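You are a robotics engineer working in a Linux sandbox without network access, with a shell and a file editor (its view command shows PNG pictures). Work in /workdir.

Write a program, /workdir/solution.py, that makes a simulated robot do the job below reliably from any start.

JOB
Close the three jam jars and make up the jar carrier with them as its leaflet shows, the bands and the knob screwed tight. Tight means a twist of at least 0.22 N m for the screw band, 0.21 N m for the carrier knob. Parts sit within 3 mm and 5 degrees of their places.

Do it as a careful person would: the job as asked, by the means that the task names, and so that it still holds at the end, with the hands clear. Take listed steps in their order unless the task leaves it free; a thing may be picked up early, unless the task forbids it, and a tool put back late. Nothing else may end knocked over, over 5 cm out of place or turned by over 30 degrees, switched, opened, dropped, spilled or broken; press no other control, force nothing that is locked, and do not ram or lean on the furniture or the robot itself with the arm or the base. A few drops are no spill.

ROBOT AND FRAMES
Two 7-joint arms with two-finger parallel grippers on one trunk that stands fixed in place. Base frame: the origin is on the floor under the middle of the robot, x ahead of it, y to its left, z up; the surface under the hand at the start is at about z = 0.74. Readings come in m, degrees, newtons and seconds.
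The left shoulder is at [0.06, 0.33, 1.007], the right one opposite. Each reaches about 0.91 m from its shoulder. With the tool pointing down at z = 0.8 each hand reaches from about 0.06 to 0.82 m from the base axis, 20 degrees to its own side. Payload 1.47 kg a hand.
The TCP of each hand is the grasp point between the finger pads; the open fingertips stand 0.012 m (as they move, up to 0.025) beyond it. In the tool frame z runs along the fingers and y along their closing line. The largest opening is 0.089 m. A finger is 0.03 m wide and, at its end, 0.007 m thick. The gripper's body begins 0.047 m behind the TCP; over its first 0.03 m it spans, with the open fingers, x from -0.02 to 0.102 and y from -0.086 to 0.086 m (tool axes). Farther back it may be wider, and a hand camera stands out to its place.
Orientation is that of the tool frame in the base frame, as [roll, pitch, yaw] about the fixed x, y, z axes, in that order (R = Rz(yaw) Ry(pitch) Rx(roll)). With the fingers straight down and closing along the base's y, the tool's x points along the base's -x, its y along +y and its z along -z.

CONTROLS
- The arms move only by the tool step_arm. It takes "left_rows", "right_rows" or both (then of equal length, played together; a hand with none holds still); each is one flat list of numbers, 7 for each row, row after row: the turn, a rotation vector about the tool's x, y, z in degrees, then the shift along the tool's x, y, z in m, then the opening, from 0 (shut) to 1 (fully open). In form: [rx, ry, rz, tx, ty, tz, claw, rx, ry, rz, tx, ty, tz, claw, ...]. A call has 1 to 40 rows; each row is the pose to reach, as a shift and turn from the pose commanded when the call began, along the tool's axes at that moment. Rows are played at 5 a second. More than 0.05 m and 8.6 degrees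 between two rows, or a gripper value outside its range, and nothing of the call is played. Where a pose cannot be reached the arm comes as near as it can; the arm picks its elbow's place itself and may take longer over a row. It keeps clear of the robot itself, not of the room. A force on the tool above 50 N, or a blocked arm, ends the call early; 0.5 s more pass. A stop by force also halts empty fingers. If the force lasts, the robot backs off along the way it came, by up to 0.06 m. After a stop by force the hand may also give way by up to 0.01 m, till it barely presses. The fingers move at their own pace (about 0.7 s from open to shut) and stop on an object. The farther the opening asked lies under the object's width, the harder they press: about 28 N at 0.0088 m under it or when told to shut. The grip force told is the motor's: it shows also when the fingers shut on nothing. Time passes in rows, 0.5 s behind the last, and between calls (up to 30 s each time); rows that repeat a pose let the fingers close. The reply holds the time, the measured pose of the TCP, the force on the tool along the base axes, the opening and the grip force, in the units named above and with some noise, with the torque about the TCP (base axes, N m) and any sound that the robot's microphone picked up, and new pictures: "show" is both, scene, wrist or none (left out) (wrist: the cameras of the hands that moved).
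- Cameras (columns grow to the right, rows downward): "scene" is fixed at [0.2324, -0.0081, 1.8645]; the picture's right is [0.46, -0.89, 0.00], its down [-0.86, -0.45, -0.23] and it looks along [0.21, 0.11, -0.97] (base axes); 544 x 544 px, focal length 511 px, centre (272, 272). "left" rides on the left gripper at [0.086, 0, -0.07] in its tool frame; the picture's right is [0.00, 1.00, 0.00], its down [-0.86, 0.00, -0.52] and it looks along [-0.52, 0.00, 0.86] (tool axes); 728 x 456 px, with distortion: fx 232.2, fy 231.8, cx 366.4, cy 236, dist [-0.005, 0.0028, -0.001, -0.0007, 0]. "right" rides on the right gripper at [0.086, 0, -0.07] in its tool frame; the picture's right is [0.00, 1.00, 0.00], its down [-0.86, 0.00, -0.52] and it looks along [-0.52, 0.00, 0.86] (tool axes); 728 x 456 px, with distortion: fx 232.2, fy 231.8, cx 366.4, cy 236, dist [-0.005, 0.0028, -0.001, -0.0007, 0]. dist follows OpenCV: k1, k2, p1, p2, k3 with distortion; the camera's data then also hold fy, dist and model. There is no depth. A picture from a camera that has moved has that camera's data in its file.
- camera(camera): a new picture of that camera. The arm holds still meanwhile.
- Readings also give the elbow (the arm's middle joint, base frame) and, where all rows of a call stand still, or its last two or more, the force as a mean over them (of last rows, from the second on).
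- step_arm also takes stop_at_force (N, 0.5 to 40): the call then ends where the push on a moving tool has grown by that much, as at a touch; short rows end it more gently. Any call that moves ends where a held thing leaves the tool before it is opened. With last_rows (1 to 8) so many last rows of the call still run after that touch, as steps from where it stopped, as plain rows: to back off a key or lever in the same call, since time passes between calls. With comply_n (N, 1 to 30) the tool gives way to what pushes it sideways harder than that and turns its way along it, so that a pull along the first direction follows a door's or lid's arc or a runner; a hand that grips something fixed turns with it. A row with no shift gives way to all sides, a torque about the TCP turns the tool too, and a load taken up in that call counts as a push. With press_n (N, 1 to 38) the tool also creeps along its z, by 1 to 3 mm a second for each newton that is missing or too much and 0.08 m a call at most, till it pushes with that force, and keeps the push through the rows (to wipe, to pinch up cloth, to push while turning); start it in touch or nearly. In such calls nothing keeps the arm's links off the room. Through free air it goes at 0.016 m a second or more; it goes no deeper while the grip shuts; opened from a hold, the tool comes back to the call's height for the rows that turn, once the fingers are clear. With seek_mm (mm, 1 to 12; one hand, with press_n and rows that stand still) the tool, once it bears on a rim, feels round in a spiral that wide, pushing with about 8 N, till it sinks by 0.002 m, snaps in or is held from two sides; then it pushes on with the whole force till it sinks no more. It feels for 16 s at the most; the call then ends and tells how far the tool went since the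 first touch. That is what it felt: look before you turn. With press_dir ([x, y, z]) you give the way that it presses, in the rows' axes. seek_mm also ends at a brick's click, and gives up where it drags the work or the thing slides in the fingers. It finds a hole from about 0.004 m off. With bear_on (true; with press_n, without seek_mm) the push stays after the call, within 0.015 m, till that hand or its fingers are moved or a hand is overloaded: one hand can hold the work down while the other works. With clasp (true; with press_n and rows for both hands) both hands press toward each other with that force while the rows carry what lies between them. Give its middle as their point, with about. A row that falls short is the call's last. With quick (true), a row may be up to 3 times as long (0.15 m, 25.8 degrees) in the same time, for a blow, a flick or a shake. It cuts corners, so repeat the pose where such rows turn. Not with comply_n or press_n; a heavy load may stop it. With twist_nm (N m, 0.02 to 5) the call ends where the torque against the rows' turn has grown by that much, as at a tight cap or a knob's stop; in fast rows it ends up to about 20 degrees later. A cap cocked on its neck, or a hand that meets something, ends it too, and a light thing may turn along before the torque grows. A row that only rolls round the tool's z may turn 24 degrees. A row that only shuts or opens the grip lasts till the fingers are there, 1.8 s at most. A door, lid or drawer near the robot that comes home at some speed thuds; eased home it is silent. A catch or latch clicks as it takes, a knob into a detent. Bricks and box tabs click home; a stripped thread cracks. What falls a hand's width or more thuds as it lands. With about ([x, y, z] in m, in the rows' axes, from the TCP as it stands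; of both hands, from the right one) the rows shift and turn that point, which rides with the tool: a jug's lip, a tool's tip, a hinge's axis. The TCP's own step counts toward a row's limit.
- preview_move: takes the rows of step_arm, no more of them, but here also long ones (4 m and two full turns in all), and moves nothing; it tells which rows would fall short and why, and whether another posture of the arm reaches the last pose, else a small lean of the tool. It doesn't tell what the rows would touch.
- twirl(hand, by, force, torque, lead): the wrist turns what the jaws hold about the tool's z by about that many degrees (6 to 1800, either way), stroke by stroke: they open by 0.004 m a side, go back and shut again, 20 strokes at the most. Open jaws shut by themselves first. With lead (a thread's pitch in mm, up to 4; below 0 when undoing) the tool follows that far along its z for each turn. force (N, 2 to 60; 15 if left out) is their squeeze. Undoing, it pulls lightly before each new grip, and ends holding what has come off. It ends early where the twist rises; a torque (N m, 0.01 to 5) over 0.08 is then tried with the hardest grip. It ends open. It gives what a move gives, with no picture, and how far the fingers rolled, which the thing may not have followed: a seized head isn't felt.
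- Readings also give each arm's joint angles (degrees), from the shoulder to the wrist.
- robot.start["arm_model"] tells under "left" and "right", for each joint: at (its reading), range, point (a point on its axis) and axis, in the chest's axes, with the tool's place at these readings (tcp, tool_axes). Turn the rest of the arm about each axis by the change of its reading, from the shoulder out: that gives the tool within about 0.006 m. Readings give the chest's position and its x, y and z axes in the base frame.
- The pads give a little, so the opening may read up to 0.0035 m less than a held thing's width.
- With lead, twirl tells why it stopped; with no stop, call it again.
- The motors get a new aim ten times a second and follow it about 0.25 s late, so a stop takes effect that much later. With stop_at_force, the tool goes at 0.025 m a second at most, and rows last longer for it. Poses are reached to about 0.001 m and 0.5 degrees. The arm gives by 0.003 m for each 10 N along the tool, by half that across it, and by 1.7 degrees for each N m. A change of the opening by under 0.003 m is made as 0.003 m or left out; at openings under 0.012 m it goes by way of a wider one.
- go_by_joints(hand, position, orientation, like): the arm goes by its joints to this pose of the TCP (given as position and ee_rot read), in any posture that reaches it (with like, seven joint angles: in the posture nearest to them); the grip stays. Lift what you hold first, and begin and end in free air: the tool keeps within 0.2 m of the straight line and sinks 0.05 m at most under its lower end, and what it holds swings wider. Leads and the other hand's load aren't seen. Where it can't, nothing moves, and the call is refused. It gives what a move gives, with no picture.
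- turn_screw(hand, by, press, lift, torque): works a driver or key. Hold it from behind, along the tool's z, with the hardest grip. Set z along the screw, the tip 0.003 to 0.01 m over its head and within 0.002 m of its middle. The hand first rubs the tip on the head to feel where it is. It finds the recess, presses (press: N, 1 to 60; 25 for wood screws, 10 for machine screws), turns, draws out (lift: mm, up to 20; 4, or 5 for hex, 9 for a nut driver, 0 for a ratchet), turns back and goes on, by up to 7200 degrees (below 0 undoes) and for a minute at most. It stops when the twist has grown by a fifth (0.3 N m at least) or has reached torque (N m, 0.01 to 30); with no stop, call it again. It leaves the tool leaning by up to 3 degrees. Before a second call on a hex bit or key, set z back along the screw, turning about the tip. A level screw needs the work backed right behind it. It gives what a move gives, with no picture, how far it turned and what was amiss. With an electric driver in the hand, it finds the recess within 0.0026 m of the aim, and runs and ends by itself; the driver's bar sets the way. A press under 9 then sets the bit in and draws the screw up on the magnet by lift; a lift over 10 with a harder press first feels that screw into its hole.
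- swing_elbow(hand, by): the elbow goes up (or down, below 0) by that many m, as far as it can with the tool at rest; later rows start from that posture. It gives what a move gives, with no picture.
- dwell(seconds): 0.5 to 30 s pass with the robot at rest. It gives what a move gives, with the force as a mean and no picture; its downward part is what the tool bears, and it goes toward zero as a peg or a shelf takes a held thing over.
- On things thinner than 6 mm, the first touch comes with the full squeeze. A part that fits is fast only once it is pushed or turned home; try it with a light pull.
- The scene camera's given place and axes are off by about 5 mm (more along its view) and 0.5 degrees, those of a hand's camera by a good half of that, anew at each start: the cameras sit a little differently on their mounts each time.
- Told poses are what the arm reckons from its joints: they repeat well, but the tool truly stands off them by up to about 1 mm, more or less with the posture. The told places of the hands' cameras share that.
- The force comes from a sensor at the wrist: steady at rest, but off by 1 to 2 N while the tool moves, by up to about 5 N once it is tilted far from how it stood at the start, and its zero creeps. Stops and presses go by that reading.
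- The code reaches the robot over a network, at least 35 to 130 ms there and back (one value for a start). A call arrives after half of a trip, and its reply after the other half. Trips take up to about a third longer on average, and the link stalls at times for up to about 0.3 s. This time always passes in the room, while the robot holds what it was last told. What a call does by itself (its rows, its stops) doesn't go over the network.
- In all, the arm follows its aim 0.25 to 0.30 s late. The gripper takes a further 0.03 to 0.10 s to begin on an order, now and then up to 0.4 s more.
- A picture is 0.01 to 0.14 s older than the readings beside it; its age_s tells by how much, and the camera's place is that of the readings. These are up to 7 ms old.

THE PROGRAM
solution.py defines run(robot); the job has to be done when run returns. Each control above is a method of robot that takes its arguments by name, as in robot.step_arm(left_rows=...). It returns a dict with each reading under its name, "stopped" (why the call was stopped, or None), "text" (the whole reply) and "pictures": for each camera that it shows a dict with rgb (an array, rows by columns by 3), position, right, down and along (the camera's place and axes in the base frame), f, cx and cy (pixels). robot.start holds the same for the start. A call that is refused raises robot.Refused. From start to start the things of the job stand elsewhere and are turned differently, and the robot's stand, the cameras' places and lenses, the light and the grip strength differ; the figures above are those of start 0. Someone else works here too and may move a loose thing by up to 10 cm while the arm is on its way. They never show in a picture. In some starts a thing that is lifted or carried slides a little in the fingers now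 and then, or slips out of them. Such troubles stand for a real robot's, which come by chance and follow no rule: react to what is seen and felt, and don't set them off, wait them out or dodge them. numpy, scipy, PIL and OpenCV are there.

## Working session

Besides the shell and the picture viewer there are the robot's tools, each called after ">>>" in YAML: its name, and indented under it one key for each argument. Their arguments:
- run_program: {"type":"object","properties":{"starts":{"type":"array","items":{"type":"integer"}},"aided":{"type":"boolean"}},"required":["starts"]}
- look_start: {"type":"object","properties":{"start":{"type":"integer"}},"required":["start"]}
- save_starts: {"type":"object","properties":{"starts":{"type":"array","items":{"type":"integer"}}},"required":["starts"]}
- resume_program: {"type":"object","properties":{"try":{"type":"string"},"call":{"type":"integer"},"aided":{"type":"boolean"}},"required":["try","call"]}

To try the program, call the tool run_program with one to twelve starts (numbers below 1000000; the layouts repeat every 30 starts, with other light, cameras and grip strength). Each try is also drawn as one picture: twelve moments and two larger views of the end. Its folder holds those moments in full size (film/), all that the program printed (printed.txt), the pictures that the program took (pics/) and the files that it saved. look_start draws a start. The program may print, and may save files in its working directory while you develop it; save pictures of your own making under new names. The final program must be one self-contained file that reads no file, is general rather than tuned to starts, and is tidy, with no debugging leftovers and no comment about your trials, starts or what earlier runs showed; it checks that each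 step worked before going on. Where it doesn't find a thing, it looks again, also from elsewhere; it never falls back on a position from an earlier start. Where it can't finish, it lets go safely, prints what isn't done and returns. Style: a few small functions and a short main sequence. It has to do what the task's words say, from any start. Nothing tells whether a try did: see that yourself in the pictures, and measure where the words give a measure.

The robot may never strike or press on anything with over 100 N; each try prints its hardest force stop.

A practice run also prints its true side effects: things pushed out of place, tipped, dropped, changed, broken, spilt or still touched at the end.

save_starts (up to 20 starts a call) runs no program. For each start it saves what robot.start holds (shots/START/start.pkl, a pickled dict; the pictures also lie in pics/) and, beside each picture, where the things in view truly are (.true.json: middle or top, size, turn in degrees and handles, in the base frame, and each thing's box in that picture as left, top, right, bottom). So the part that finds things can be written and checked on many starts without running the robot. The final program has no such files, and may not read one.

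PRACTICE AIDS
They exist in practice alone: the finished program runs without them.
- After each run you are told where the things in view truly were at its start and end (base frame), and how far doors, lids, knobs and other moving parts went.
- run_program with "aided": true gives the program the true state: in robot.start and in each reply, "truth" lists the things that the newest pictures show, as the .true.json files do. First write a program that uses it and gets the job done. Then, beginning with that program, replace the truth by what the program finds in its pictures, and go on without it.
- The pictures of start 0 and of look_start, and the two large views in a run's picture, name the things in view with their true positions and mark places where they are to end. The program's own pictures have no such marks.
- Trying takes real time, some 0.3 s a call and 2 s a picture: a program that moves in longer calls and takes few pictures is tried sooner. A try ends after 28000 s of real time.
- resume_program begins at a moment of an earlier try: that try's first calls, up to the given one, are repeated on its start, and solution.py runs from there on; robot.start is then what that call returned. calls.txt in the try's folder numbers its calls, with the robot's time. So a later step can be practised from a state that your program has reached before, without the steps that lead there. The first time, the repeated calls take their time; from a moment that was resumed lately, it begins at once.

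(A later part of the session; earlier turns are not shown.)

>>> run_program:
  starts: [72,120,121,122,123,124,127,128]
  aided: true

```text
start 72: the program ran to its end; ended at 1462 s after 631 calls; force stops 0; side effects: none; picture: runs/046_start72/film.png
truly, at the start (base frame, m): jar carrier middle [0.507, 0.11, 0.813], turned 11.0 degrees; glass-top jar middle [0.491, 0.325, 0.782], turned 63.0 degrees; sealing ring middle [0.433, -0.096, 0.756], turned -79.0 degrees; glass disc lid middle [0.842, -0.201, 0.746], turned -120.0 degrees; glass-top jar middle [0.698, 0.211, 0.782], turned -150.0 degrees; sealing ring middle [0.448, -0.177, 0.756], turned -79.0 degrees; glass disc lid middle [0.68, 0.121, 0.746], turned -85.0 degrees; glass-top jar middle [0.411, 0.504, 0.782], turned 69.0 degrees; sealing ring middle [0.463, -0.257, 0.756], turned -79.0 degrees; glass disc lid middle [0.691, -0.193, 0.746], turned 52.0 degrees; wooden sleeve middle [0.576, -0.084, 0.77], turned -122.0 degrees; screw band middle [0.581, 0.299, 0.753], turned -2.0 degrees; screw band middle [0.592, 0.578, 0.753], turned 51.0 degrees; screw band middle [0.737, 0.446, 0.753], turned 140.0 degrees; carrier knob middle [0.531, -0.346, 0.755], turned -28.0 degrees; ribbed drying board middle [0.448, -0.177, 0.747], turned -79.0 degrees
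truly, at the end (base frame, m): jar carrier middle [0.507, 0.11, 0.813], turned 11.0 degrees; glass-top jar middle [0.45, 0.13, 0.79], turned -54.0 degrees; glass disc lid middle [0.52, 0.049, 0.832], turned -7.0 degrees; glass-top jar middle [0.554, 0.151, 0.79], turned -40.0 degrees; glass disc lid middle [0.45, 0.13, 0.832], turned -157.0 degrees; glass-top jar middle [0.52, 0.05, 0.79], turned 18.0 degrees; glass disc lid middle [0.555, 0.151, 0.832], turned 139.0 degrees; wooden sleeve middle [0.506, 0.111, 0.845], turned -111.0 degrees; screw band middle [0.52, 0.05, 0.827], turned -166.0 degrees; screw band middle [0.45, 0.13, 0.827], turned 100.0 degrees; screw band middle [0.554, 0.151, 0.827], turned 1.0 degrees; carrier knob middle [0.507, 0.11, 0.89], turned 2.0 degrees
Looking again: the lid is no longer where it stood
The carrier is made up; the bands and the knob are tight.

start 120: the program ran to its end; ended at 1348 s after 598 calls; force stops 0; side effects: none; picture: runs/046_start120/film.png
truly, at the start (base frame, m): jar carrier middle [0.5, 0.09, 0.813], turned -90.0 degrees; glass-top jar middle [0.508, 0.4, 0.782], turned -78.0 degrees; sealing ring middle [0.486, -0.15, 0.756], turned -74.0 degrees; glass disc lid middle [0.65, 0.142, 0.746], turned 21.0 degrees; glass-top jar middle [0.523, 0.244, 0.782], turned 69.0 degrees; sealing ring middle [0.508, -0.229, 0.756], turned -74.0 degrees; glass disc lid middle [0.335, 0.083, 0.746], turned 23.0 degrees; glass-top jar middle [0.352, 0.518, 0.782], turned 145.0 degrees; sealing ring middle [0.53, -0.308, 0.756], turned -74.0 degrees; glass disc lid middle [0.679, -0.134, 0.746], turned 153.0 degrees; wooden sleeve middle [0.71, -0.265, 0.77], turned 14.0 degrees;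 screw band middle [0.63, 0.279, 0.753], turned -92.0 degrees; screw band middle [0.34, 0.17, 0.753], turned -157.0 degrees; screw band middle [0.405, 0.266, 0.753], turned -57.0 degrees; carrier knob middle [0.315, -0.12, 0.755], turned -16.0 degrees; ribbed drying board middle [0.508, -0.229, 0.747], turned -74.0 degrees
truly, at the end (base frame, m): jar carrier middle [0.5, 0.09, 0.813], turned -90.0 degrees; glass-top jar middle [0.439, 0.09, 0.79], turned 156.0 degrees; glass disc lid middle [0.531, 0.036, 0.832], turned 4.0 degrees; glass-top jar middle [0.533, 0.143, 0.79], turned -158.0 degrees; glass disc lid middle [0.439, 0.09, 0.832], turned 116.0 degrees; glass-top jar middle [0.531, 0.035, 0.79], turned 117.0 degrees; glass disc lid middle [0.533, 0.143, 0.832], turned -104.0 degrees; wooden sleeve middle [0.5, 0.089, 0.845], turned 44.0 degrees; screw band middle [0.533, 0.143, 0.827], turned 165.0 degrees; screw band middle [0.439, 0.09, 0.827], turned 34.0 degrees; screw band middle [0.531, 0.035, 0.827], turned 159.0 degrees; carrier knob middle [0.5, 0.09, 0.89], turned -26.0 degrees
The carrier is made up; the bands and the knob are tight.

start 121: the program ran to its end; ended at 1422 s after 630 calls; force stops 0; side effects: none; picture: runs/046_start121/film.png
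truly, at the start (base frame, m): jar carrier middle [0.561, 0.086, 0.813], turned -92.0 degrees; glass-top jar middle [0.519, 0.537, 0.782], turned -5.0 degrees; sealing ring middle [0.551, -0.09, 0.756], turned -95.0 degrees; glass disc lid middle [0.424, -0.114, 0.746], turned -53.0 degrees; glass-top jar middle [0.762, 0.185, 0.782], turned -108.0 degrees; sealing ring middle [0.544, -0.171, 0.756], turned -95.0 degrees; glass disc lid middle [0.72, 0.051, 0.746], turned 2.0 degrees; glass-top jar middle [0.448, 0.262, 0.782], turned -162.0 degrees; sealing ring middle [0.537, -0.253, 0.756], turned -95.0 degrees; glass disc lid middle [0.724, -0.121, 0.746], turned -165.0 degrees; wooden sleeve middle [0.779, -0.228, 0.77], turned 22.0 degrees; screw band middle [0.537, 0.254, 0.753], turned -91.0 degrees; screw band middle [0.72, 0.3, 0.753], turned 18.0 degrees; screw band middle [0.705, 0.429, 0.753], turned 14.0 degrees; carrier knob middle [0.633, -0.13, 0.755], turned 102.0 degrees; ribbed drying board middle [0.544, -0.171, 0.747], turned -95.0 degrees
truly, at the end (base frame, m): jar carrier middle [0.561, 0.086, 0.813], turned -92.0 degrees; glass-top jar middle [0.499, 0.089, 0.79], turned -140.0 degrees; glass disc lid middle [0.594, 0.138, 0.832], turned 67.0 degrees; glass-top jar middle [0.595, 0.138, 0.79], turned 23.0 degrees; glass disc lid middle [0.5, 0.089, 0.832], turned -53.0 degrees; glass-top jar middle [0.59, 0.03, 0.79], turned -148.0 degrees; glass disc lid middle [0.591, 0.03, 0.832], turned -143.0 degrees; wooden sleeve middle [0.561, 0.086, 0.845], turned 22.0 degrees; screw band middle [0.59, 0.03, 0.827], turned 127.0 degrees; screw band middle [0.595, 0.138, 0.827], turned -96.0 degrees; screw band middle [0.499, 0.089, 0.827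], turned 104.0 degrees; carrier knob middle [0.561, 0.086, 0.89], turned 113.0 degrees
Looking again: the ring does not sit in its place
The carrier is made up; the bands and the knob are tight.

start 122: the program ran to its end; ended at 1352 s after 607 calls; force stops 0; side effects: none; picture: runs/046_start122/film.png
truly, at the start (base frame, m): jar carrier middle [0.55, 0.04, 0.813], turned -90.0 degrees; glass-top jar middle [0.609, 0.247, 0.782], turned 59.0 degrees; sealing ring middle [0.578, -0.161, 0.756], turned -83.0 degrees; glass disc lid middle [0.388, -0.015, 0.746], turned 149.0 degrees; glass-top jar middle [0.399, 0.327, 0.782], turned -37.0 degrees; sealing ring middle [0.588, -0.242, 0.756], turned -83.0 degrees; glass disc lid middle [0.704, -0.07, 0.746], turned 43.0 degrees; glass-top jar middle [0.73, 0.187, 0.782], turned -160.0 degrees; sealing ring middle [0.599, -0.323, 0.756], turned -83.0 degrees; glass disc lid middle [0.7, -0.172, 0.746], turned 14.0 degrees; wooden sleeve middle [0.542, 0.178, 0.77], turned 166.0 degrees; screw band middle [0.433, 0.207, 0.753], turned -18.0 degrees; screw band middle [0.625, 0.437, 0.753], turned 63.0 degrees; screw band middle [0.735, 0.36, 0.753], turned 5.0 degrees; carrier knob middle [0.726, 0.062, 0.755], turned -114.0 degrees; ribbed drying board middle [0.588, -0.242, 0.747], turned -83.0 degrees
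truly, at the end (base frame, m): jar carrier middle [0.55, 0.04, 0.813], turned -90.0 degrees; glass-top jar middle [0.487, 0.039, 0.79], turned -139.0 degrees; glass disc lid middle [0.581, 0.095, 0.832], turned 180.0 degrees; glass-top jar middle [0.581, -0.015, 0.79], turned -28.0 degrees; glass disc lid middle [0.581, -0.015, 0.832], turned 71.0 degrees; glass-top jar middle [0.581, 0.094, 0.79], turned -29.0 degrees; glass disc lid middle [0.487, 0.04, 0.832], turned 15.0 degrees; wooden sleeve middle [0.549, 0.039, 0.845], turned 56.0 degrees; screw band middle [0.581, -0.015, 0.827], turned -142.0 degrees; screw band middle [0.487, 0.039, 0.827], turned 59.0 degrees; screw band middle [0.581, 0.094, 0.827], turned -99.0 degrees; carrier knob middle [0.55, 0.04, 0.89], turned -122.0 degrees
The carrier is made up; the bands and the knob are tight.

start 123: the program ran to its end; ended at 1681 s after 754 calls; force stops 0; side effects: jc ring2 is still touched; picture: runs/046_start123/film.png
truly, at the start (base frame, m): jar carrier middle [0.644, 0.068, 0.813], turned 92.0 degrees; glass-top jar middle [0.397, 0.052, 0.782], turned -34.0 degrees; sealing ring middle [0.483, -0.132, 0.756], turned -84.0 degrees; glass disc lid middle [0.393, -0.259, 0.746], turned 162.0 degrees; glass-top jar middle [0.572, 0.364, 0.782], turned 90.0 degrees; sealing ring middle [0.492, -0.213, 0.756], turned -84.0 degrees; glass disc lid middle [0.374, -0.05, 0.746], turned -161.0 degrees; glass-top jar middle [0.533, 0.502, 0.782], turned 140.0 degrees; sealing ring middle [0.5, -0.295, 0.756], turned -84.0 degrees; glass disc lid middle [0.561, -0.408, 0.746], turned -41.0 degrees; wooden sleeve middle [0.709, -0.233, 0.77], turned 49.0 degrees; screw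 band middle [0.427, 0.17, 0.753], turned 144.0 degrees; screw band middle [0.467, 0.279, 0.753], turned 160.0 degrees; screw band middle [0.569, 0.25, 0.753], turned 114.0 degrees; carrier knob middle [0.635, -0.299, 0.755], turned -2.0 degrees; ribbed drying board middle [0.492, -0.213, 0.747], turned -84.0 degrees
truly, at the end (base frame, m): jar carrier middle [0.644, 0.068, 0.813], turned 92.0 degrees; glass-top jar middle [0.614, 0.013, 0.79], turned -116.0 degrees; sealing ring middle [0.612, 0.12, 0.824], turned -82.0 degrees; glass disc lid middle [0.393, -0.259, 0.746], turned 162.0 degrees; glass-top jar middle [0.612, 0.121, 0.79], turned -150.0 degrees; sealing ring middle [0.705, 0.07, 0.824], turned -14.0 degrees; glass disc lid middle [0.374, -0.05, 0.746], turned -161.0 degrees; glass-top jar middle [0.706, 0.07, 0.79], turned 120.0 degrees; sealing ring middle [0.282, -0.527, 1.063], turned 14.0 degrees; glass disc lid middle [0.561, -0.408, 0.746], turned -41.0 degrees; wooden sleeve middle [0.709, -0.233, 0.77], turned 49.0 degrees; screw band middle [0.427, 0.17, 0.753], turned 144.0 degrees; screw band middle [0.467, 0.279, 0.753], turned 160.0 degrees; screw band middle [0.569, 0.25, 0.753], turned 114.0 degrees; carrier knob middle [0.635, -0.299, 0.755], turned -2.0 degrees
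Looking again: the jar is no longer where it stood
Looking again: the ring lies askew in the fingers
Looking again: the ring slipped out of the fingers
Looking again: the ring slipped out of the fingers
Looking again: no ring can be taken as it stands
Looking again: no ring can be taken as it stands
Looking again: no ring can be taken as it stands
Looking again: no ring can be taken as it stands
Looking again: no ring can be taken as it stands
Stopping, as no ring can be taken as it stands. Not done: 1 x ring to put in place, 3 x lid to put in place, 3 x band to put in place, 1 x sleeve to put in place, 1 x knob to put in place, 3 x band to tighten, the knob to tighten.

start 124: the program ran to its end; ended at 1525 s after 675 calls; force stops 0; side effects: none; picture: runs/046_start124/film.png
truly, at the start (base frame, m): jar carrier middle [0.707, -0.032, 0.813], turned -81.0 degrees; glass-top jar middle [0.543, 0.067, 0.782], turned 96.0 degrees; sealing ring middle [0.564, -0.211, 0.756], turned -85.0 degrees; glass disc lid middle [0.46, -0.277, 0.746], turned 91.0 degrees; glass-top jar middle [0.449, 0.211, 0.782], turned -50.0 degrees; sealing ring middle [0.571, -0.293, 0.756], turned -85.0 degrees; glass disc lid middle [0.866, -0.315, 0.746], turned -104.0 degrees; glass-top jar middle [0.454, 0.43, 0.782], turned 73.0 degrees; sealing ring middle [0.579, -0.374, 0.756], turned -85.0 degrees; glass disc lid middle [0.434, -0.049, 0.746], turned -10.0 degrees; wooden sleeve middle [0.658, -0.422, 0.77], turned -30.0 degrees; screw band middle [0.451, 0.111, 0.753], turned 136.0 degrees; screw band middle [0.656, 0.239, 0.753], turned 38.0 degrees; screw band middle [0.627, 0.456, 0.753], turned 43.0 degrees; carrier knob middle [0.51,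 -0.054, 0.755], turned 124.0 degrees; ribbed drying board middle [0.571, -0.293, 0.747], turned -85.0 degrees
truly, at the end (base frame, m): jar carrier middle [0.669, -0.018, 0.813], turned -76.0 degrees; glass-top jar middle [0.713, -0.063, 0.79], turned 68.0 degrees; glass disc lid middle [0.713, -0.063, 0.832], turned 139.0 degrees; glass-top jar middle [0.688, 0.042, 0.79], turned 101.0 degrees; glass disc lid middle [0.61, -0.032, 0.832], turned -13.0 degrees; glass-top jar middle [0.61, -0.032, 0.79], turned -49.0 degrees; glass disc lid middle [0.688, 0.041, 0.832], turned 131.0 degrees; wooden sleeve middle [0.67, -0.018, 0.845], turned 11.0 degrees; screw band middle [0.713, -0.063, 0.827], turned -44.0 degrees; screw band middle [0.688, 0.042, 0.827], turned -44.0 degrees; screw band middle [0.61, -0.032, 0.827], turned 146.0 degrees; carrier knob middle [0.669, -0.018, 0.89], turned -26.0 degrees
Looking again: the band is no longer where it stood
The carrier is made up; the bands and the knob are tight.

start 127: the program ran to its end; ended at 1343 s after 605 calls; force stops 0; side effects: none; picture: runs/046_start127/film.png
truly, at the start (base frame, m): jar carrier middle [0.617, -0.057, 0.813], turned -89.0 degrees; glass-top jar middle [0.609, 0.186, 0.782], turned -170.0 degrees; sealing ring middle [0.428, -0.161, 0.756], turned -90.0 degrees; glass disc lid middle [0.734, -0.39, 0.746], turned 129.0 degrees; glass-top jar middle [0.788, 0.048, 0.782], turned -41.0 degrees; sealing ring middle [0.428, -0.243, 0.756], turned -90.0 degrees; glass disc lid middle [0.553, -0.414, 0.746], turned 126.0 degrees; glass-top jar middle [0.518, 0.124, 0.782], turned -20.0 degrees; sealing ring middle [0.428, -0.325, 0.756], turned -90.0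 degrees; glass disc lid middle [0.738, -0.209, 0.746], turned -98.0 degrees; wooden sleeve middle [0.593, 0.1, 0.77], turned 144.0 degrees; screw band middle [0.435, -0.023, 0.753], turned -37.0 degrees; screw band middle [0.557, 0.353, 0.753], turned 118.0 degrees; screw band middle [0.747, 0.243, 0.753], turned -17.0 degrees; carrier knob middle [0.539, -0.248, 0.755], turned 86.0 degrees; ribbed drying board middle [0.428, -0.243, 0.747], turned -90.0 degrees
truly, at the end (base frame, m): jar carrier middle [0.618, -0.057, 0.813], turned -89.0 degrees; glass-top jar middle [0.556, -0.058, 0.79], turned -23.0 degrees; glass disc lid middle [0.556, -0.058, 0.832], turned 134.0 degrees; glass-top jar middle [0.649, -0.002, 0.79], turned 166.0 degrees; glass disc lid middle [0.649, -0.002, 0.832], turned 64.0 degrees; glass-top jar middle [0.65, -0.11, 0.79], turned -57.0 degrees; glass disc lid middle [0.651, -0.11, 0.832], turned -66.0 degrees; wooden sleeve middle [0.618, -0.057, 0.845], turned 134.0 degrees; screw band middle [0.65, -0.11, 0.827], turned 140.0 degrees; screw band middle [0.556, -0.058, 0.827], turned 108.0 degrees; screw band middle [0.649, -0.002, 0.827], turned 85.0 degrees; carrier knob middle [0.618, -0.057, 0.89], turned 95.0 degrees
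The carrier is made up; the bands and the knob are tight.

start 128: the program ran to its end; ended at 1926 s after 894 calls; force stops 0; side effects: none; picture: runs/046_start128/film.png
truly, at the start (base frame, m): jar carrier middle [0.51, 0.083, 0.813], turned 177.0 degrees; glass-top jar middle [0.696, 0.013, 0.782], turned 164.0 degrees; sealing ring middle [0.506, -0.136, 0.756], turned -98.0 degrees; glass disc lid middle [0.63, -0.088, 0.746], turned -69.0 degrees; glass-top jar middle [0.509, 0.331, 0.782], turned -16.0 degrees; sealing ring middle [0.495, -0.217, 0.756], turned -98.0 degrees; glass disc lid middle [0.735, -0.116, 0.746], turned 154.0 degrees; glass-top jar middle [0.482, 0.549, 0.782], turned -65.0 degrees; sealing ring middle [0.484, -0.298, 0.756], turned -98.0 degrees; glass disc lid middle [0.807, -0.226, 0.746], turned -77.0 degrees; wooden sleeve middle [0.591, -0.246, 0.77], turned -129.0 degrees; screw band middle [0.726, 0.266, 0.753], turned 61.0 degrees; screw band middle [0.396, 0.393, 0.753], turned -143.0 degrees; screw band middle [0.641, 0.422, 0.753], turned -60.0 degrees; carrier knob middle [0.64, 0.25, 0.755], turned 140.0 degrees; ribbed drying board middle [0.495, -0.217, 0.747], turned -98.0 degrees
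truly, at the end (base frame, m): jar carrier middle [0.551, 0.028, 0.813], turned 176.0 degrees; glass-top jar middle [0.556, 0.091, 0.79], turned -68.0 degrees; glass disc lid middle [0.604, -0.007, 0.832], turned -68.0 degrees; glass-top jar middle [0.603, -0.007, 0.79], turned -54.0 degrees; glass disc lid middle [0.555, 0.091, 0.832], turned -117.0 degrees; glass-top jar middle [0.496, 0.001, 0.79], turned 176.0 degrees; glass disc lid middle [0.496, 0.001, 0.832], turned 14.0 degrees; wooden sleeve middle [0.551, 0.028, 0.845], turned -98.0 degrees; screw band middle [0.556, 0.091, 0.827], turned -39.0 degrees; screw band middle [0.496, 0.001, 0.827], turned -26.0 degrees; screw band middle [0.603, -0.007, 0.827], turned 67.0 degrees; carrier knob middle [0.551, 0.028, 0.89], turned 109.0 degrees
Looking again: the closed jar does not sit in its place
Looking again: the closed jar does not sit in its place
Looking again: the closed jar does not sit in its place
Looking again: the closed jar does not sit in its place
Looking again: the closed jar does not sit in its place
The carrier is made up; the bands and the knob are tight.
```

```bash
cd /workdir && ls && wc -l src/*.py && cat build.sh && cat src/a_head.py && cat src/f_job.py
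```

```text
build.sh
dev
exp
exp.sh
m_scene.png
old
pics
runs
shots
solution.py
src
start0
stats.py
t.png
t.py
t2.png
   90 src/a_head.py
  236 src/b_hand.py
  137 src/c_fit.py
  140 src/c_see.py
   59 src/c_stray.py
  125 src/d_plan.py
  184 src/e_bench.py
  404 src/f_job.py
   89 src/z_aided.py
   82 src/z_dev.py
 1546 total
#!/bin/bash
cd /workdir
python - "$1" <<'P'
import sys
names='a_head c_see c_fit c_stray b_hand d_plan e_bench f_job'.split()+['z_dev']*(sys.argv[1]=='dev')
open('solution.py','w').write('\n\n\n'.join(open(f'src/{n}.py').read().strip('\n') for n in names)+'\n')
P
python -c "import ast;ast.parse(open('solution.py').read())"; wc -l solution.py
"""Closes three jam jars and makes up the jar carrier, in the order of its leaflet."""
from contextlib import suppress
from dataclasses import dataclass
from itertools import product

import cv2
import numpy as np
from scipy.optimize import differential_evolution, least_squares
from scipy.spatial import ConvexHull
from scipy.spatial.transform import Rotation

UP = np.array([0.0, 0.0, 1.0])
TABLE = 0.74
POST_TOP = TABLE + 0.147
POCKET_CIRCLE = 0.062
ARM_LENGTH = 0.642
FULL_OPENING = 0.0887
FINGERTIP = 0.025
WALL_GRIP = 0.0191
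BOARD_TOP = 0.014
RING_DROP = 0.01
THREAD = 0.0065
CLEARANCE = 0.015
SAG = 0.04
SIDEWAYS_JOINTS = [-10, 15, 0, 126, 85, 96, 38]


@dataclass(frozen=True)
class Kind:
    count: int
    radius: float
    height: float
    grip: float      # height of the TCP over the foot
    opening: float   # of the fingers on their way down to it
    width: float     # as the shut fingers read it
    hover: float     # height of the foot over the table while the camera looks past it onto its seat
    entry: float     # the same where it first can meet its seat
    seat: float      # the same once it is put on


KINDS = {
    'closed jar': Kind(0, 0.029, 0.093, 0.097, 0.070, 0.0565, 0.041, 0.026, 0.008),
    'jar': Kind(3, 0.029, 0.084, 0.060, 0.072, 0.0577, 0.041, 0.026, 0.008),
    'ring': Kind(3, 0.0245, 0.004, 0.025, 0.022, 0.0108, 0.147, 0.092, 0.092),
    'lid': Kind(3, 0.0245, 0.012, 0.0245, 0.062, 0.0483, 0.147, 0.092, 0.086),
    'band': Kind(3, 0.0285, 0.027, 0.035, 0.070, 0.0565, 0.113, 0.098, 0.080),
    'sleeve': Kind(1, 0.011, 0.060, 0.060, 0.036, 0.0213, 0.162, 0.147, 0.075),
    'knob': Kind(1, 0.016, 0.030, 0.038, 0.046, 0.0312, 0.162, 0.147, 0.142),
}


@dataclass(eq=False)
class Thing:
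    kind: str
    foot: np.ndarray
    yaw: float = 0.0


class Trouble(Exception):
    """A step did not work; the text tells why."""


def heading(angle):
    return np.array([np.cos(np.radians(angle)), np.sin(np.radians(angle)), 0.0])


def azimuth(vector):
    return np.degrees(np.arctan2(vector[1], vector[0]))


def wrap(angle):
    return (angle + 180) % 360 - 180


def turned(vector):
    return Rotation.from_rotvec(vector, degrees=True).as_matrix()


def rotvec(matrix):
    return Rotation.from_matrix(matrix).as_rotvec(degrees=True)


def level(point, z):
    return np.array([point[0], point[1], z])


def apart(a, b):
    return np.hypot(a[0] - b[0], a[1] - b[1])




@dataclass
class Plan:
    cost: float
    hand: Hand
    part: Thing
    tilt: float
    turn: float


class Job(Bench):
    """The steps of the work."""

    def plan(self, kind, goal, below, upright):
        """The best hand, part and way to hold it for bringing a part to the goal, if there is one."""
        plans, parts = [], [t for t in self.loose if t.kind == kind]
        for hand, tilt in product(self.hands, [0] if upright else [0, 10, 20, 30, 40]):
            _, put_cost = best_turn(hand, kind, goal, tilt, self.things(below + parts))
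            for part in parts if put_cost < np.inf else []:
                turn, take_cost = self.take_turn(hand, part, tilt)
                cost = put_cost + take_cost + tilt / 20 + apart(part.foot, hand.shoulder) + apart(goal, hand.shoulder)
                plans.append(Plan(cost, hand, part, tilt, turn))
        return min((p for p in plans if p.cost < np.inf), key=lambda p: p.cost, default=None)

    def take_turn(self, hand, part, tilt):
        boards = [t for t in self.fixtures if t.kind == 'board']
        if on_ribs(part):
            turns = boards[0].yaw + np.array([0, 180])
            return best_turn(hand, 'ring', part.foot, tilt, self.things([part, *boards]), turns)
        return best_turn(hand, part.kind, part.foot, tilt, self.things([part]))

    def take(self, plan):
        hand, part, kind = plan.hand, plan.part, KINDS[plan.part.kind]
        frame, offset = tool_frame(plan.turn, plan.tilt), hold_offset(part.kind, plan.tilt)
        self.other(hand).park()
        if abs(hand.joints[2]) > 45:
            hand.park()
        hand.opening = kind.opening
        hand.travel(level(part.foot - frame @ offset, part.foot[2] + kind.height + 0.10), frame, TABLE + 0.21)
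        self.misses.append(part)
        foot = spot(hand.look(), part.kind, part.foot, 0.02)
        if foot is None:
            raise Trouble(f'the {part.kind} is no longer where it stood')
        part.foot, position = foot, foot - frame @ offset
        hand.settle(level(position, foot[2] + kind.height + 0.04), frame)
        if locate(hand.look(), part.kind, foot, 0.003) is None:
            raise Trouble(f'the {part.kind} is no longer where it stood')
        touch = part.kind == 'ring'
        hand.move(position - 0.002 * touch * UP, frame, stop_at_force=3 if touch else 6)
        if hand.position[2] > position[2] + 0.003:
            raise Trouble(f'the fingers met something over the {part.kind}')
        if on_ribs(part):
            hand.straddle_rib(position, frame)
        self.grasp(hand, part, plan.tilt)
        self.loose.remove(part)
        self.misses.clear()

    def grasp(self, hand, part, tilt):
        """Shuts the fingers on a standing part, and makes sure by their gap and by sight that they have it."""
        kind = KINDS[part.kind]
        hand.grip(0)
        if abs(hand.width - kind.width) < 0.003:
            x, _, z = hand.frame.T @ (part.foot + kind.height * UP - hand.position)
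            lie = np.array([x, hold_offset(part.kind, tilt)[1], z, tilt])
            hand.hold = Hold(part, lie, np.zeros(4))
            seen, share = hand.see_hold(hand.look(), 0.002)
            hand.hold.bias = (seen - lie) * np.all(abs(seen - lie) < [0.0025, 0.002, 0.0035, 4])
            if share > 0.3 and np.all(abs(seen - lie) < [0.004, 0.004, 0.004 + THREAD * (part.kind == 'closed jar'), 8]):
                return
        hand.hold = None
        hand.grip(kind.opening)
        raise Trouble(f'the fingers missed the {part.kind}')

    def carry(self, hand, goal, turn, halt=False):
        """Carries the held thing upright till its foot is at the goal, never higher than it has to be.

        With halt it stops short of the carrier."""
        hold, kind = hand.hold, KINDS[hand.hold.part.kind]
        feet = self.route(hand, hand.position + hand.frame @ hold.foot(), goal) + CLEARANCE * UP
        ends = (hand.position, azimuth(hand.frame[:, 1]) + 90), (goal, turn)
        turns = np.linspace(*(azimuth(p - hand.shoulder) + hand.wrist_angle(p, t) for p, t in ends), len(feet))
        frames = np.array([tool_frame(t, hold.lie[3]) for t in turns])
        positions = feet - frames @ hold.foot()
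        body = np.r_[gripper_points(hand.width)[::2], hold.foot() + disc(0, kind.radius) @ hold.frame().T]
        rises = headroom(positions[:, None] + body @ frames.swapaxes(1, 2), self.things())
        positions[:, 2] += np.max(rises * (np.linalg.norm(feet[:, None] - feet, axis=2) < 0.04), axis=1)
        poses = [(level(hand.position, positions[0, 2]), frames[0]), *zip(positions, frames)]
        end = goal - frames[-1] @ hold.foot()
        if halt:
            outside = np.flatnonzero(np.linalg.norm(feet - self.carrier.foot, axis=1) > 0.14)
            hand.follow(poses[:max(outside, default=-1) + 2], step=0.02)
        elif end[2] > positions[-1, 2] - 0.005:
            hand.follow([*poses, (end, frames[-1])], step=0.02)
        else:
            hand.follow(poses, step=0.02)
            hand.move(end, frames[-1], stop_at_force=6)

    def turn_at(self, hand, goal, below):
        """The turn of the hand for putting the held thing at the goal."""
        kind = hand.hold.part.kind
        turn, cost = best_turn(hand, kind, goal, hand.hold.lie[3], self.things(below))
        if cost == np.inf:
            raise Trouble(f'this hand cannot bring the {kind} to its place')
        return turn

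    def bring(self, hand, place):
        """Carries the held thing over its seat, looking at how it lies before it enters the carrier; tells the turn."""
        kind = hand.hold.part.kind
        seat = self.seat(kind, place)
        turn, hover = self.turn_at(hand, seat, self.stacks[place]), level(seat, TABLE + KINDS[kind].hover)
        self.carry(hand, hover, turn, halt=True)
        hand.review_hold(hand.look())
        self.carry(hand, hover, turn)
        return turn

    def lower(self, hand, goal, turn, entry):
        """Lowers the held thing upright till it bears on something; tells how far over the goal that is."""
        frame = tool_frame(turn, hand.hold.lie[3])
        position = goal - frame @ hand.hold.foot()
        hand.move(level(position, hand.position[2]), frame)
        hand.settle(position + (entry + 0.006) * UP, frame)
        hand.move(position - 0.005 * UP, frame, stop_at_force=2 if hand.hold.part.kind == 'ring' else 4)
        return hand.position[2] - position[2]

    def put_on(self, hand, place):
        """Puts the held thing on its seat, feeling for the way in where it meets a rim."""
        kind = hand.hold.part.kind
        for _ in range(3):
            turn = self.bring(hand, place)
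            view = hand.look()
            hand.review_hold(view)
            if self.see_carrier(hand, view) > 0.006:
                continue
            goal = self.see_seat(view, kind, place)
            short = self.lower(hand, goal, turn, KINDS[kind].entry - KINDS[kind].seat)
            slack = 0.006 if kind == 'ring' else 0.0033
            if short > slack and kind != 'ring':
                shift = hand.seek()
                short, goal = short + shift[2], level(goal + shift, goal[2])
            if short < slack:
                return self.leave(hand, goal)
        raise Trouble(f'the {kind} does not go onto its seat')

    def set_down(self, hand, at):
        """Puts the held thing on the table, feeling for it."""
        self.carry(hand, at + CLEARANCE * UP, self.turn_at(hand, at, []))
        hand.move(hand.position - (2 * CLEARANCE + hand.hold.sag) * UP, stop_at_force=3)
        self.loose.append(self.leave(hand, at))

    def leave(self, hand, foot):
        """Lets go of the held thing, whose foot is at this place, and draws the hand up off it."""
        part, on_edge = hand.hold.part, hand.width < 0.007
        part.foot = foot
        hand.let_go(part.kind)
        if on_edge:
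            hand.slide(0.03 * hand.frame[:, 1])
        hand.move(level(hand.position, foot[2] + KINDS[part.kind].height + 0.075))
        return part

    def check_seated(self, hand, part):
        foot = seated(hand.look(), part.kind, part.foot - RING_DROP * (part.kind == 'ring') * UP)
        if foot is None:
            raise Trouble(f'the {part.kind} does not sit in its place')
        part.foot = foot

    def choose(self, kind, place):
        """A plan for bringing a part to its place; the part first goes by way of the table if it has to change hands."""
        for _ in range(3):
            plan = self.plan(kind, self.seat(kind, place), self.stacks[place], kind not in ('jar', 'lid', 'sleeve'))
            if plan:
                return plan
            at = self.free_spots(self.hands)[0][0]
            plan = self.plan(kind, at, [], kind == 'ring')
            if plan:
                self.take(plan)
                self.set_down(plan.hand, at)
        self.misses += 2 * [t for t in self.loose if t.kind == kind]
        raise Trouble(f'no {kind} can be taken as it stands')

    def look_at_seat(self, kind, place):
        """The part of this kind that already sits in the place, if there is one."""
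        foot = self.seat(kind, place) - RING_DROP * (kind == 'ring') * UP
        if self.stacks[place][:1] and place < 3:
            foot = level(self.stacks[place][0].foot, foot[2])
        hand = self.nearest(foot)[0]
        self.other(hand).park()
        hand.opening = FULL_OPENING
        position = level(foot, max(foot[2] + KINDS[kind].height + 0.075, TABLE + 0.19))
        hand.travel(position, tool_frame(azimuth(foot - hand.shoulder)), TABLE + 0.21)
        view = hand.look()
        foot = seated(view, kind, foot)
        return None if foot is None else Thing(kind, foot)

    def search(self, kind):
        """The middle and the axis of a part that has fallen, if one shows anywhere."""
        places = grid(np.arange(0.26, 0.85, 0.01), np.arange(-0.55, 0.65, 0.01), np.arange(0.01, 0.1, 0.028) + TABLE)
        for near in stray_places(self.views, kind, self.things(), places):
            views = self.look_round(self.nearest(near)[0], near, [near[2] - TABLE + 0.1] * 4)
            middle, axis, misfit = fit_stray(views, kind, self.things(), near)
            if misfit < 0.45 and apart(middle, near) < 0.035:
                return middle, axis

    def rescue(self, kind):
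        """Stands the parts of this kind that have fallen on the table again."""
        for _ in range(3):
            lie = self.missing(kind) and self.search(kind)
            grips = [(h, stray_grip(h, kind, *lie, self.things())) for h in self.nearest(lie[0])] if lie else []
            hand, grip = next((pair for pair in grips if pair[1]), (None, None))
            if grip is None:
                return
            self.stand_up(hand, kind, lie[0] + KINDS[kind].height / 2 * lie[1], *grip)
            self.survey()

    def stand_up(self, hand, kind, top, position, turn, tilt, upright):
        """Takes a fallen part, carries it to a free spot as it lay, and rights it there."""
        self.other(hand).park()
        hand.opening = KINDS[kind].opening
        hand.travel(position + 0.05 * UP, tool_frame(turn, tilt), TABLE + 0.21)
        hand.settle(position + 0.04 * UP, tool_frame(turn, tilt))
        hand.move(position - 0.001 * UP, stop_at_force=3)
        hand.grip(0)
        if hand.width < 0.002 or hand.width < KINDS[kind].width - 0.012:
            hand.grip(KINDS[kind].opening)
            raise Trouble(f'the fingers missed the fallen {kind}')
        hand.hold = Hold(Thing(kind, top), np.r_[(top - position) @ hand.frame, tilt], np.zeros(4), SAG)
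        spots = [s for s in self.free_spots([hand], 0.03)[0] if apart(s, hand.shoulder) > 0.53][:20]
        at = min(spots, key=lambda s: best_turn(hand, kind, s, upright, self.things())[1] + apart(s, spots[0]))
        self.carry(hand, at + CLEARANCE * UP, best_turn(hand, kind, at, upright, self.things())[0])
        hand.read(self.robot.swing_elbow(hand=hand.side, by=0.3))
        hand.hold.lie[3] = upright
        self.set_down(hand, at)
        hand.park()

    def fit(self, kind, place):
        """Brings a part of this kind to its place; a closed jar has its band tightened on the way."""
        part = self.look_at_seat(kind, place) if self.under_way == (kind, place) else None
        if part is None:
            self.rescue(kind)
            self.draw_carrier_near()
            plan = self.choose(kind, place)
            self.take(plan)
            if kind == 'closed jar':
                self.tighten_band(plan.hand, self.other(plan.hand))
            else:
                self.under_way = kind, place
            part = self.put_on(plan.hand, place)
            self.check_seated(plan.hand, part)
        self.stacks[place].append(part)
        self.wanted[kind] -= 1

    def insist(self, step, *arguments):
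        """Does a step; after trouble it empties the hands, looks at everything anew and tries again."""
        for _ in range(6):
            try:
                return step(*arguments)
            except (Trouble, self.robot.Refused) as trouble:
                print('Looking again:', trouble)
                self.empty_hands()
                self.survey()
        return step(*arguments)

    def empty_hands(self):
        for hand in self.hands:
            if hand.hold:
                with suppress(Trouble, self.robot.Refused):
                    self.set_down(hand, self.free_spots([hand])[0][0])

    def draw_carrier_near(self):
        """Draws the carrier by its post till an upright hand reaches all its places."""
        def far(shift, margin):
            places = [*(level(p, TABLE + 0.14) for p in pockets(self.carrier)), level(self.carrier.foot, TABLE + 0.205)]
            return not all(any(h.reaches(p + shift + margin * heading(azimuth(p - h.shoulder)), tool_frame(0))
                               for h in self.hands) for p in places)

        if not far(0, 0):
            return
        others = [*self.fixtures, *self.loose]
        shifts = [length * heading(way) for length in np.arange(0.01, 0.17, 0.01) for way in range(90, 271, 10)]
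        shifts = [s for s in shifts if not far(s, 0.012)
                  and room(self.carrier.foot + np.linspace(0.2, 1, 5)[:, None] * s, others).min() > 0.105]
        if not shifts:
            return
        hand = self.nearest(self.carrier.foot)[0]
        self.other(hand).park()
        position = level(self.carrier.foot, POST_TOP - 0.012)
        frame = hand.leaning(position + 0.06 * UP, tool_frame(azimuth(position - hand.shoulder)))
        hand.opening = 0.04
        hand.travel(position + 0.06 * UP, frame, TABLE + 0.21)
        self.find_carrier(hand.look())
        if apart(self.carrier.foot, position) < 0.01:
            hand.move(level(self.carrier.foot, position[2]), frame, stop_at_force=6)
            hand.grip(0)
            hand.slide(shifts[0], stop_at_force=30)
            hand.grip(0.04)
            self.shift_carrier(level(hand.position, TABLE), self.carrier.yaw)
            hand.move(hand.position + 0.06 * UP)
            self.find_carrier(hand.look())

    def reach_thread(self, place, height, most):
        """Brings the hand with the longest stroke over the topmost part at a place; tells it and its stroke."""
        part, others = self.stacks[place][-1], self.things(self.stacks[place])
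        foot = level(part.foot, TABLE + height - KINDS[part.kind].grip)
        strokes = {hand: longest_stroke(hand, part.kind, foot, others, most) for hand in self.hands}
        hand = max(self.hands, key=lambda h: strokes[h][1] * (1 if h.parked else 2))
        turn, length = strokes[hand]
        if length < 30:
            raise Trouble(f'there is no room to turn the {part.kind}')
        self.other(hand).park()
        hand.opening = KINDS[part.kind].width + 0.01
        hand.travel(level(foot, TABLE + height + 0.07), tool_frame(turn), TABLE + 0.18)
        self.check_seated(hand, part)
        return hand, level(part.foot, TABLE + height), turn, length

    def run_band_down(self, place):
        """Screws the band down as far as it goes with the jar standing free."""
        hand, position, turn, length = self.reach_thread(place, 0.111, 120)
        hand.run_on(position, turn, length)
        self.loose.append(Thing('closed jar', level(position, TABLE + KINDS['jar'].seat)))
        self.stacks[place] = []
        self.wanted['closed jar'] += 1

    def see_height(self, hand, part, travel):
        """Where a part is that has run down its thread by up to this much."""
        view, foot = hand.look(), part.foot - travel / 2 * UP
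        change, _ = fit_edges(view, outline(view, part.kind, foot), foot, [*sideways(0.004), [0, 0, travel / 2, 0, 0, 0]])
        return foot + change[:3]

    def tighten_band(self, hand, holder):
        """Holds the closed jar out over bare table, where the holder has it by its side while the band is tightened."""
        station, frame = self.station(hand, holder)
        way, hold = frame[:, 2], hand.hold
        aside = level(station - 0.2 * way, TABLE + 0.31)
        self.carry(hand, level(station, TABLE + CLEARANCE), 0)
        holder.grip(FULL_OPENING)
        holder.swing_to(aside, frame, SIDEWAYS_JOINTS)
        try:
            hand.review_hold(hand.look())
            upright = tool_frame(0, hold.lie[3])
            hand.settle(station + 0.063 * UP - upright @ hold.lie[:3], upright)
            top = hand.position + hand.frame @ hold.lie[:3]
            holder.slide(top - 0.063 * UP - 0.1 * way - holder.position)
            holder.slide(top - 0.063 * UP - holder.position, stop_at_force=8)
            holder.grip(0)
            if abs(holder.width - KINDS['jar'].width) > 0.003:
                raise Trouble('the second hand missed the jar')
            self.turn_band(hand, top)
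        finally:
            holder.grip(FULL_OPENING)
            holder.slide(station - 0.1 * way - holder.position if apart(holder.position, station) < 0.1 else 0 * way)
            holder.slide(aside - holder.position)
            holder.park()

    def turn_band(self, hand, top):
        """Tightens the band while the other hand has the jar, and takes the jar back in any case."""
        hold = hand.hold
        hand.let_go('band')
        try:
            hand.tighten('band', top, 0, 90, 8, 3)
        finally:
            hand.move(top, tool_frame(0))
            hand.hold = Hold(hold.part, np.array([0, 0, 0.0025, 0]), hold.bias)
            hand.grip(0)
        hand.review_hold(hand.look())

    def screw_knob(self):
        hand, position, turn, length = self.reach_thread(3, 0.176, 270)
        hand.tighten('knob', position, turn, length, 16, 8)
        hand.move(position + 0.05 * UP)
        knob = self.stacks[3][-1]
        if self.see_height(hand, knob, THREAD)[2] > knob.foot[2] - THREAD / 2:
            raise Trouble('the knob binds before it is down')

    def make_up(self):
        self.survey()
        self.insist(self.calibrate)
        for kind in ('jar', 'ring', 'lid', 'band'):
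            supply = np.mean([t.foot for t in self.loose if t.kind == kind] or [self.carrier.foot], axis=0)
            for place in sorted(range(3), key=lambda k: -apart(self.seat(kind, k), supply)):
                self.insist(self.fit, kind, place)
                if kind == 'band':
                    self.insist(self.run_band_down, place)
                    self.insist(self.fit, 'closed jar', place)
        self.insist(self.fit, 'sleeve', 3)
        self.insist(self.fit, 'knob', 3)
        self.insist(self.screw_knob)

    def undone(self):
        bands = 3 - sum(t.kind == 'closed jar' for t in sum(self.stacks, []))
        steps = [f'{count} x {kind} to put in place' for kind, count in self.wanted.items() if count]
        return ', '.join([*steps, *[f'{bands} x band to tighten'] * (bands > 0), 'the knob to tighten'])


def run(robot):
    job = Job(robot)
    try:
        job.make_up()
        print('The carrier is made up; the bands and the knob are tight.')
    except (Trouble, robot.Refused) as trouble:
        print(f'Stopping, as {trouble}. Not done: {job.undone()}.')
        job.empty_hands()
    for hand in job.hands:
        with suppress(Trouble, robot.Refused):
            hand.park()
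```

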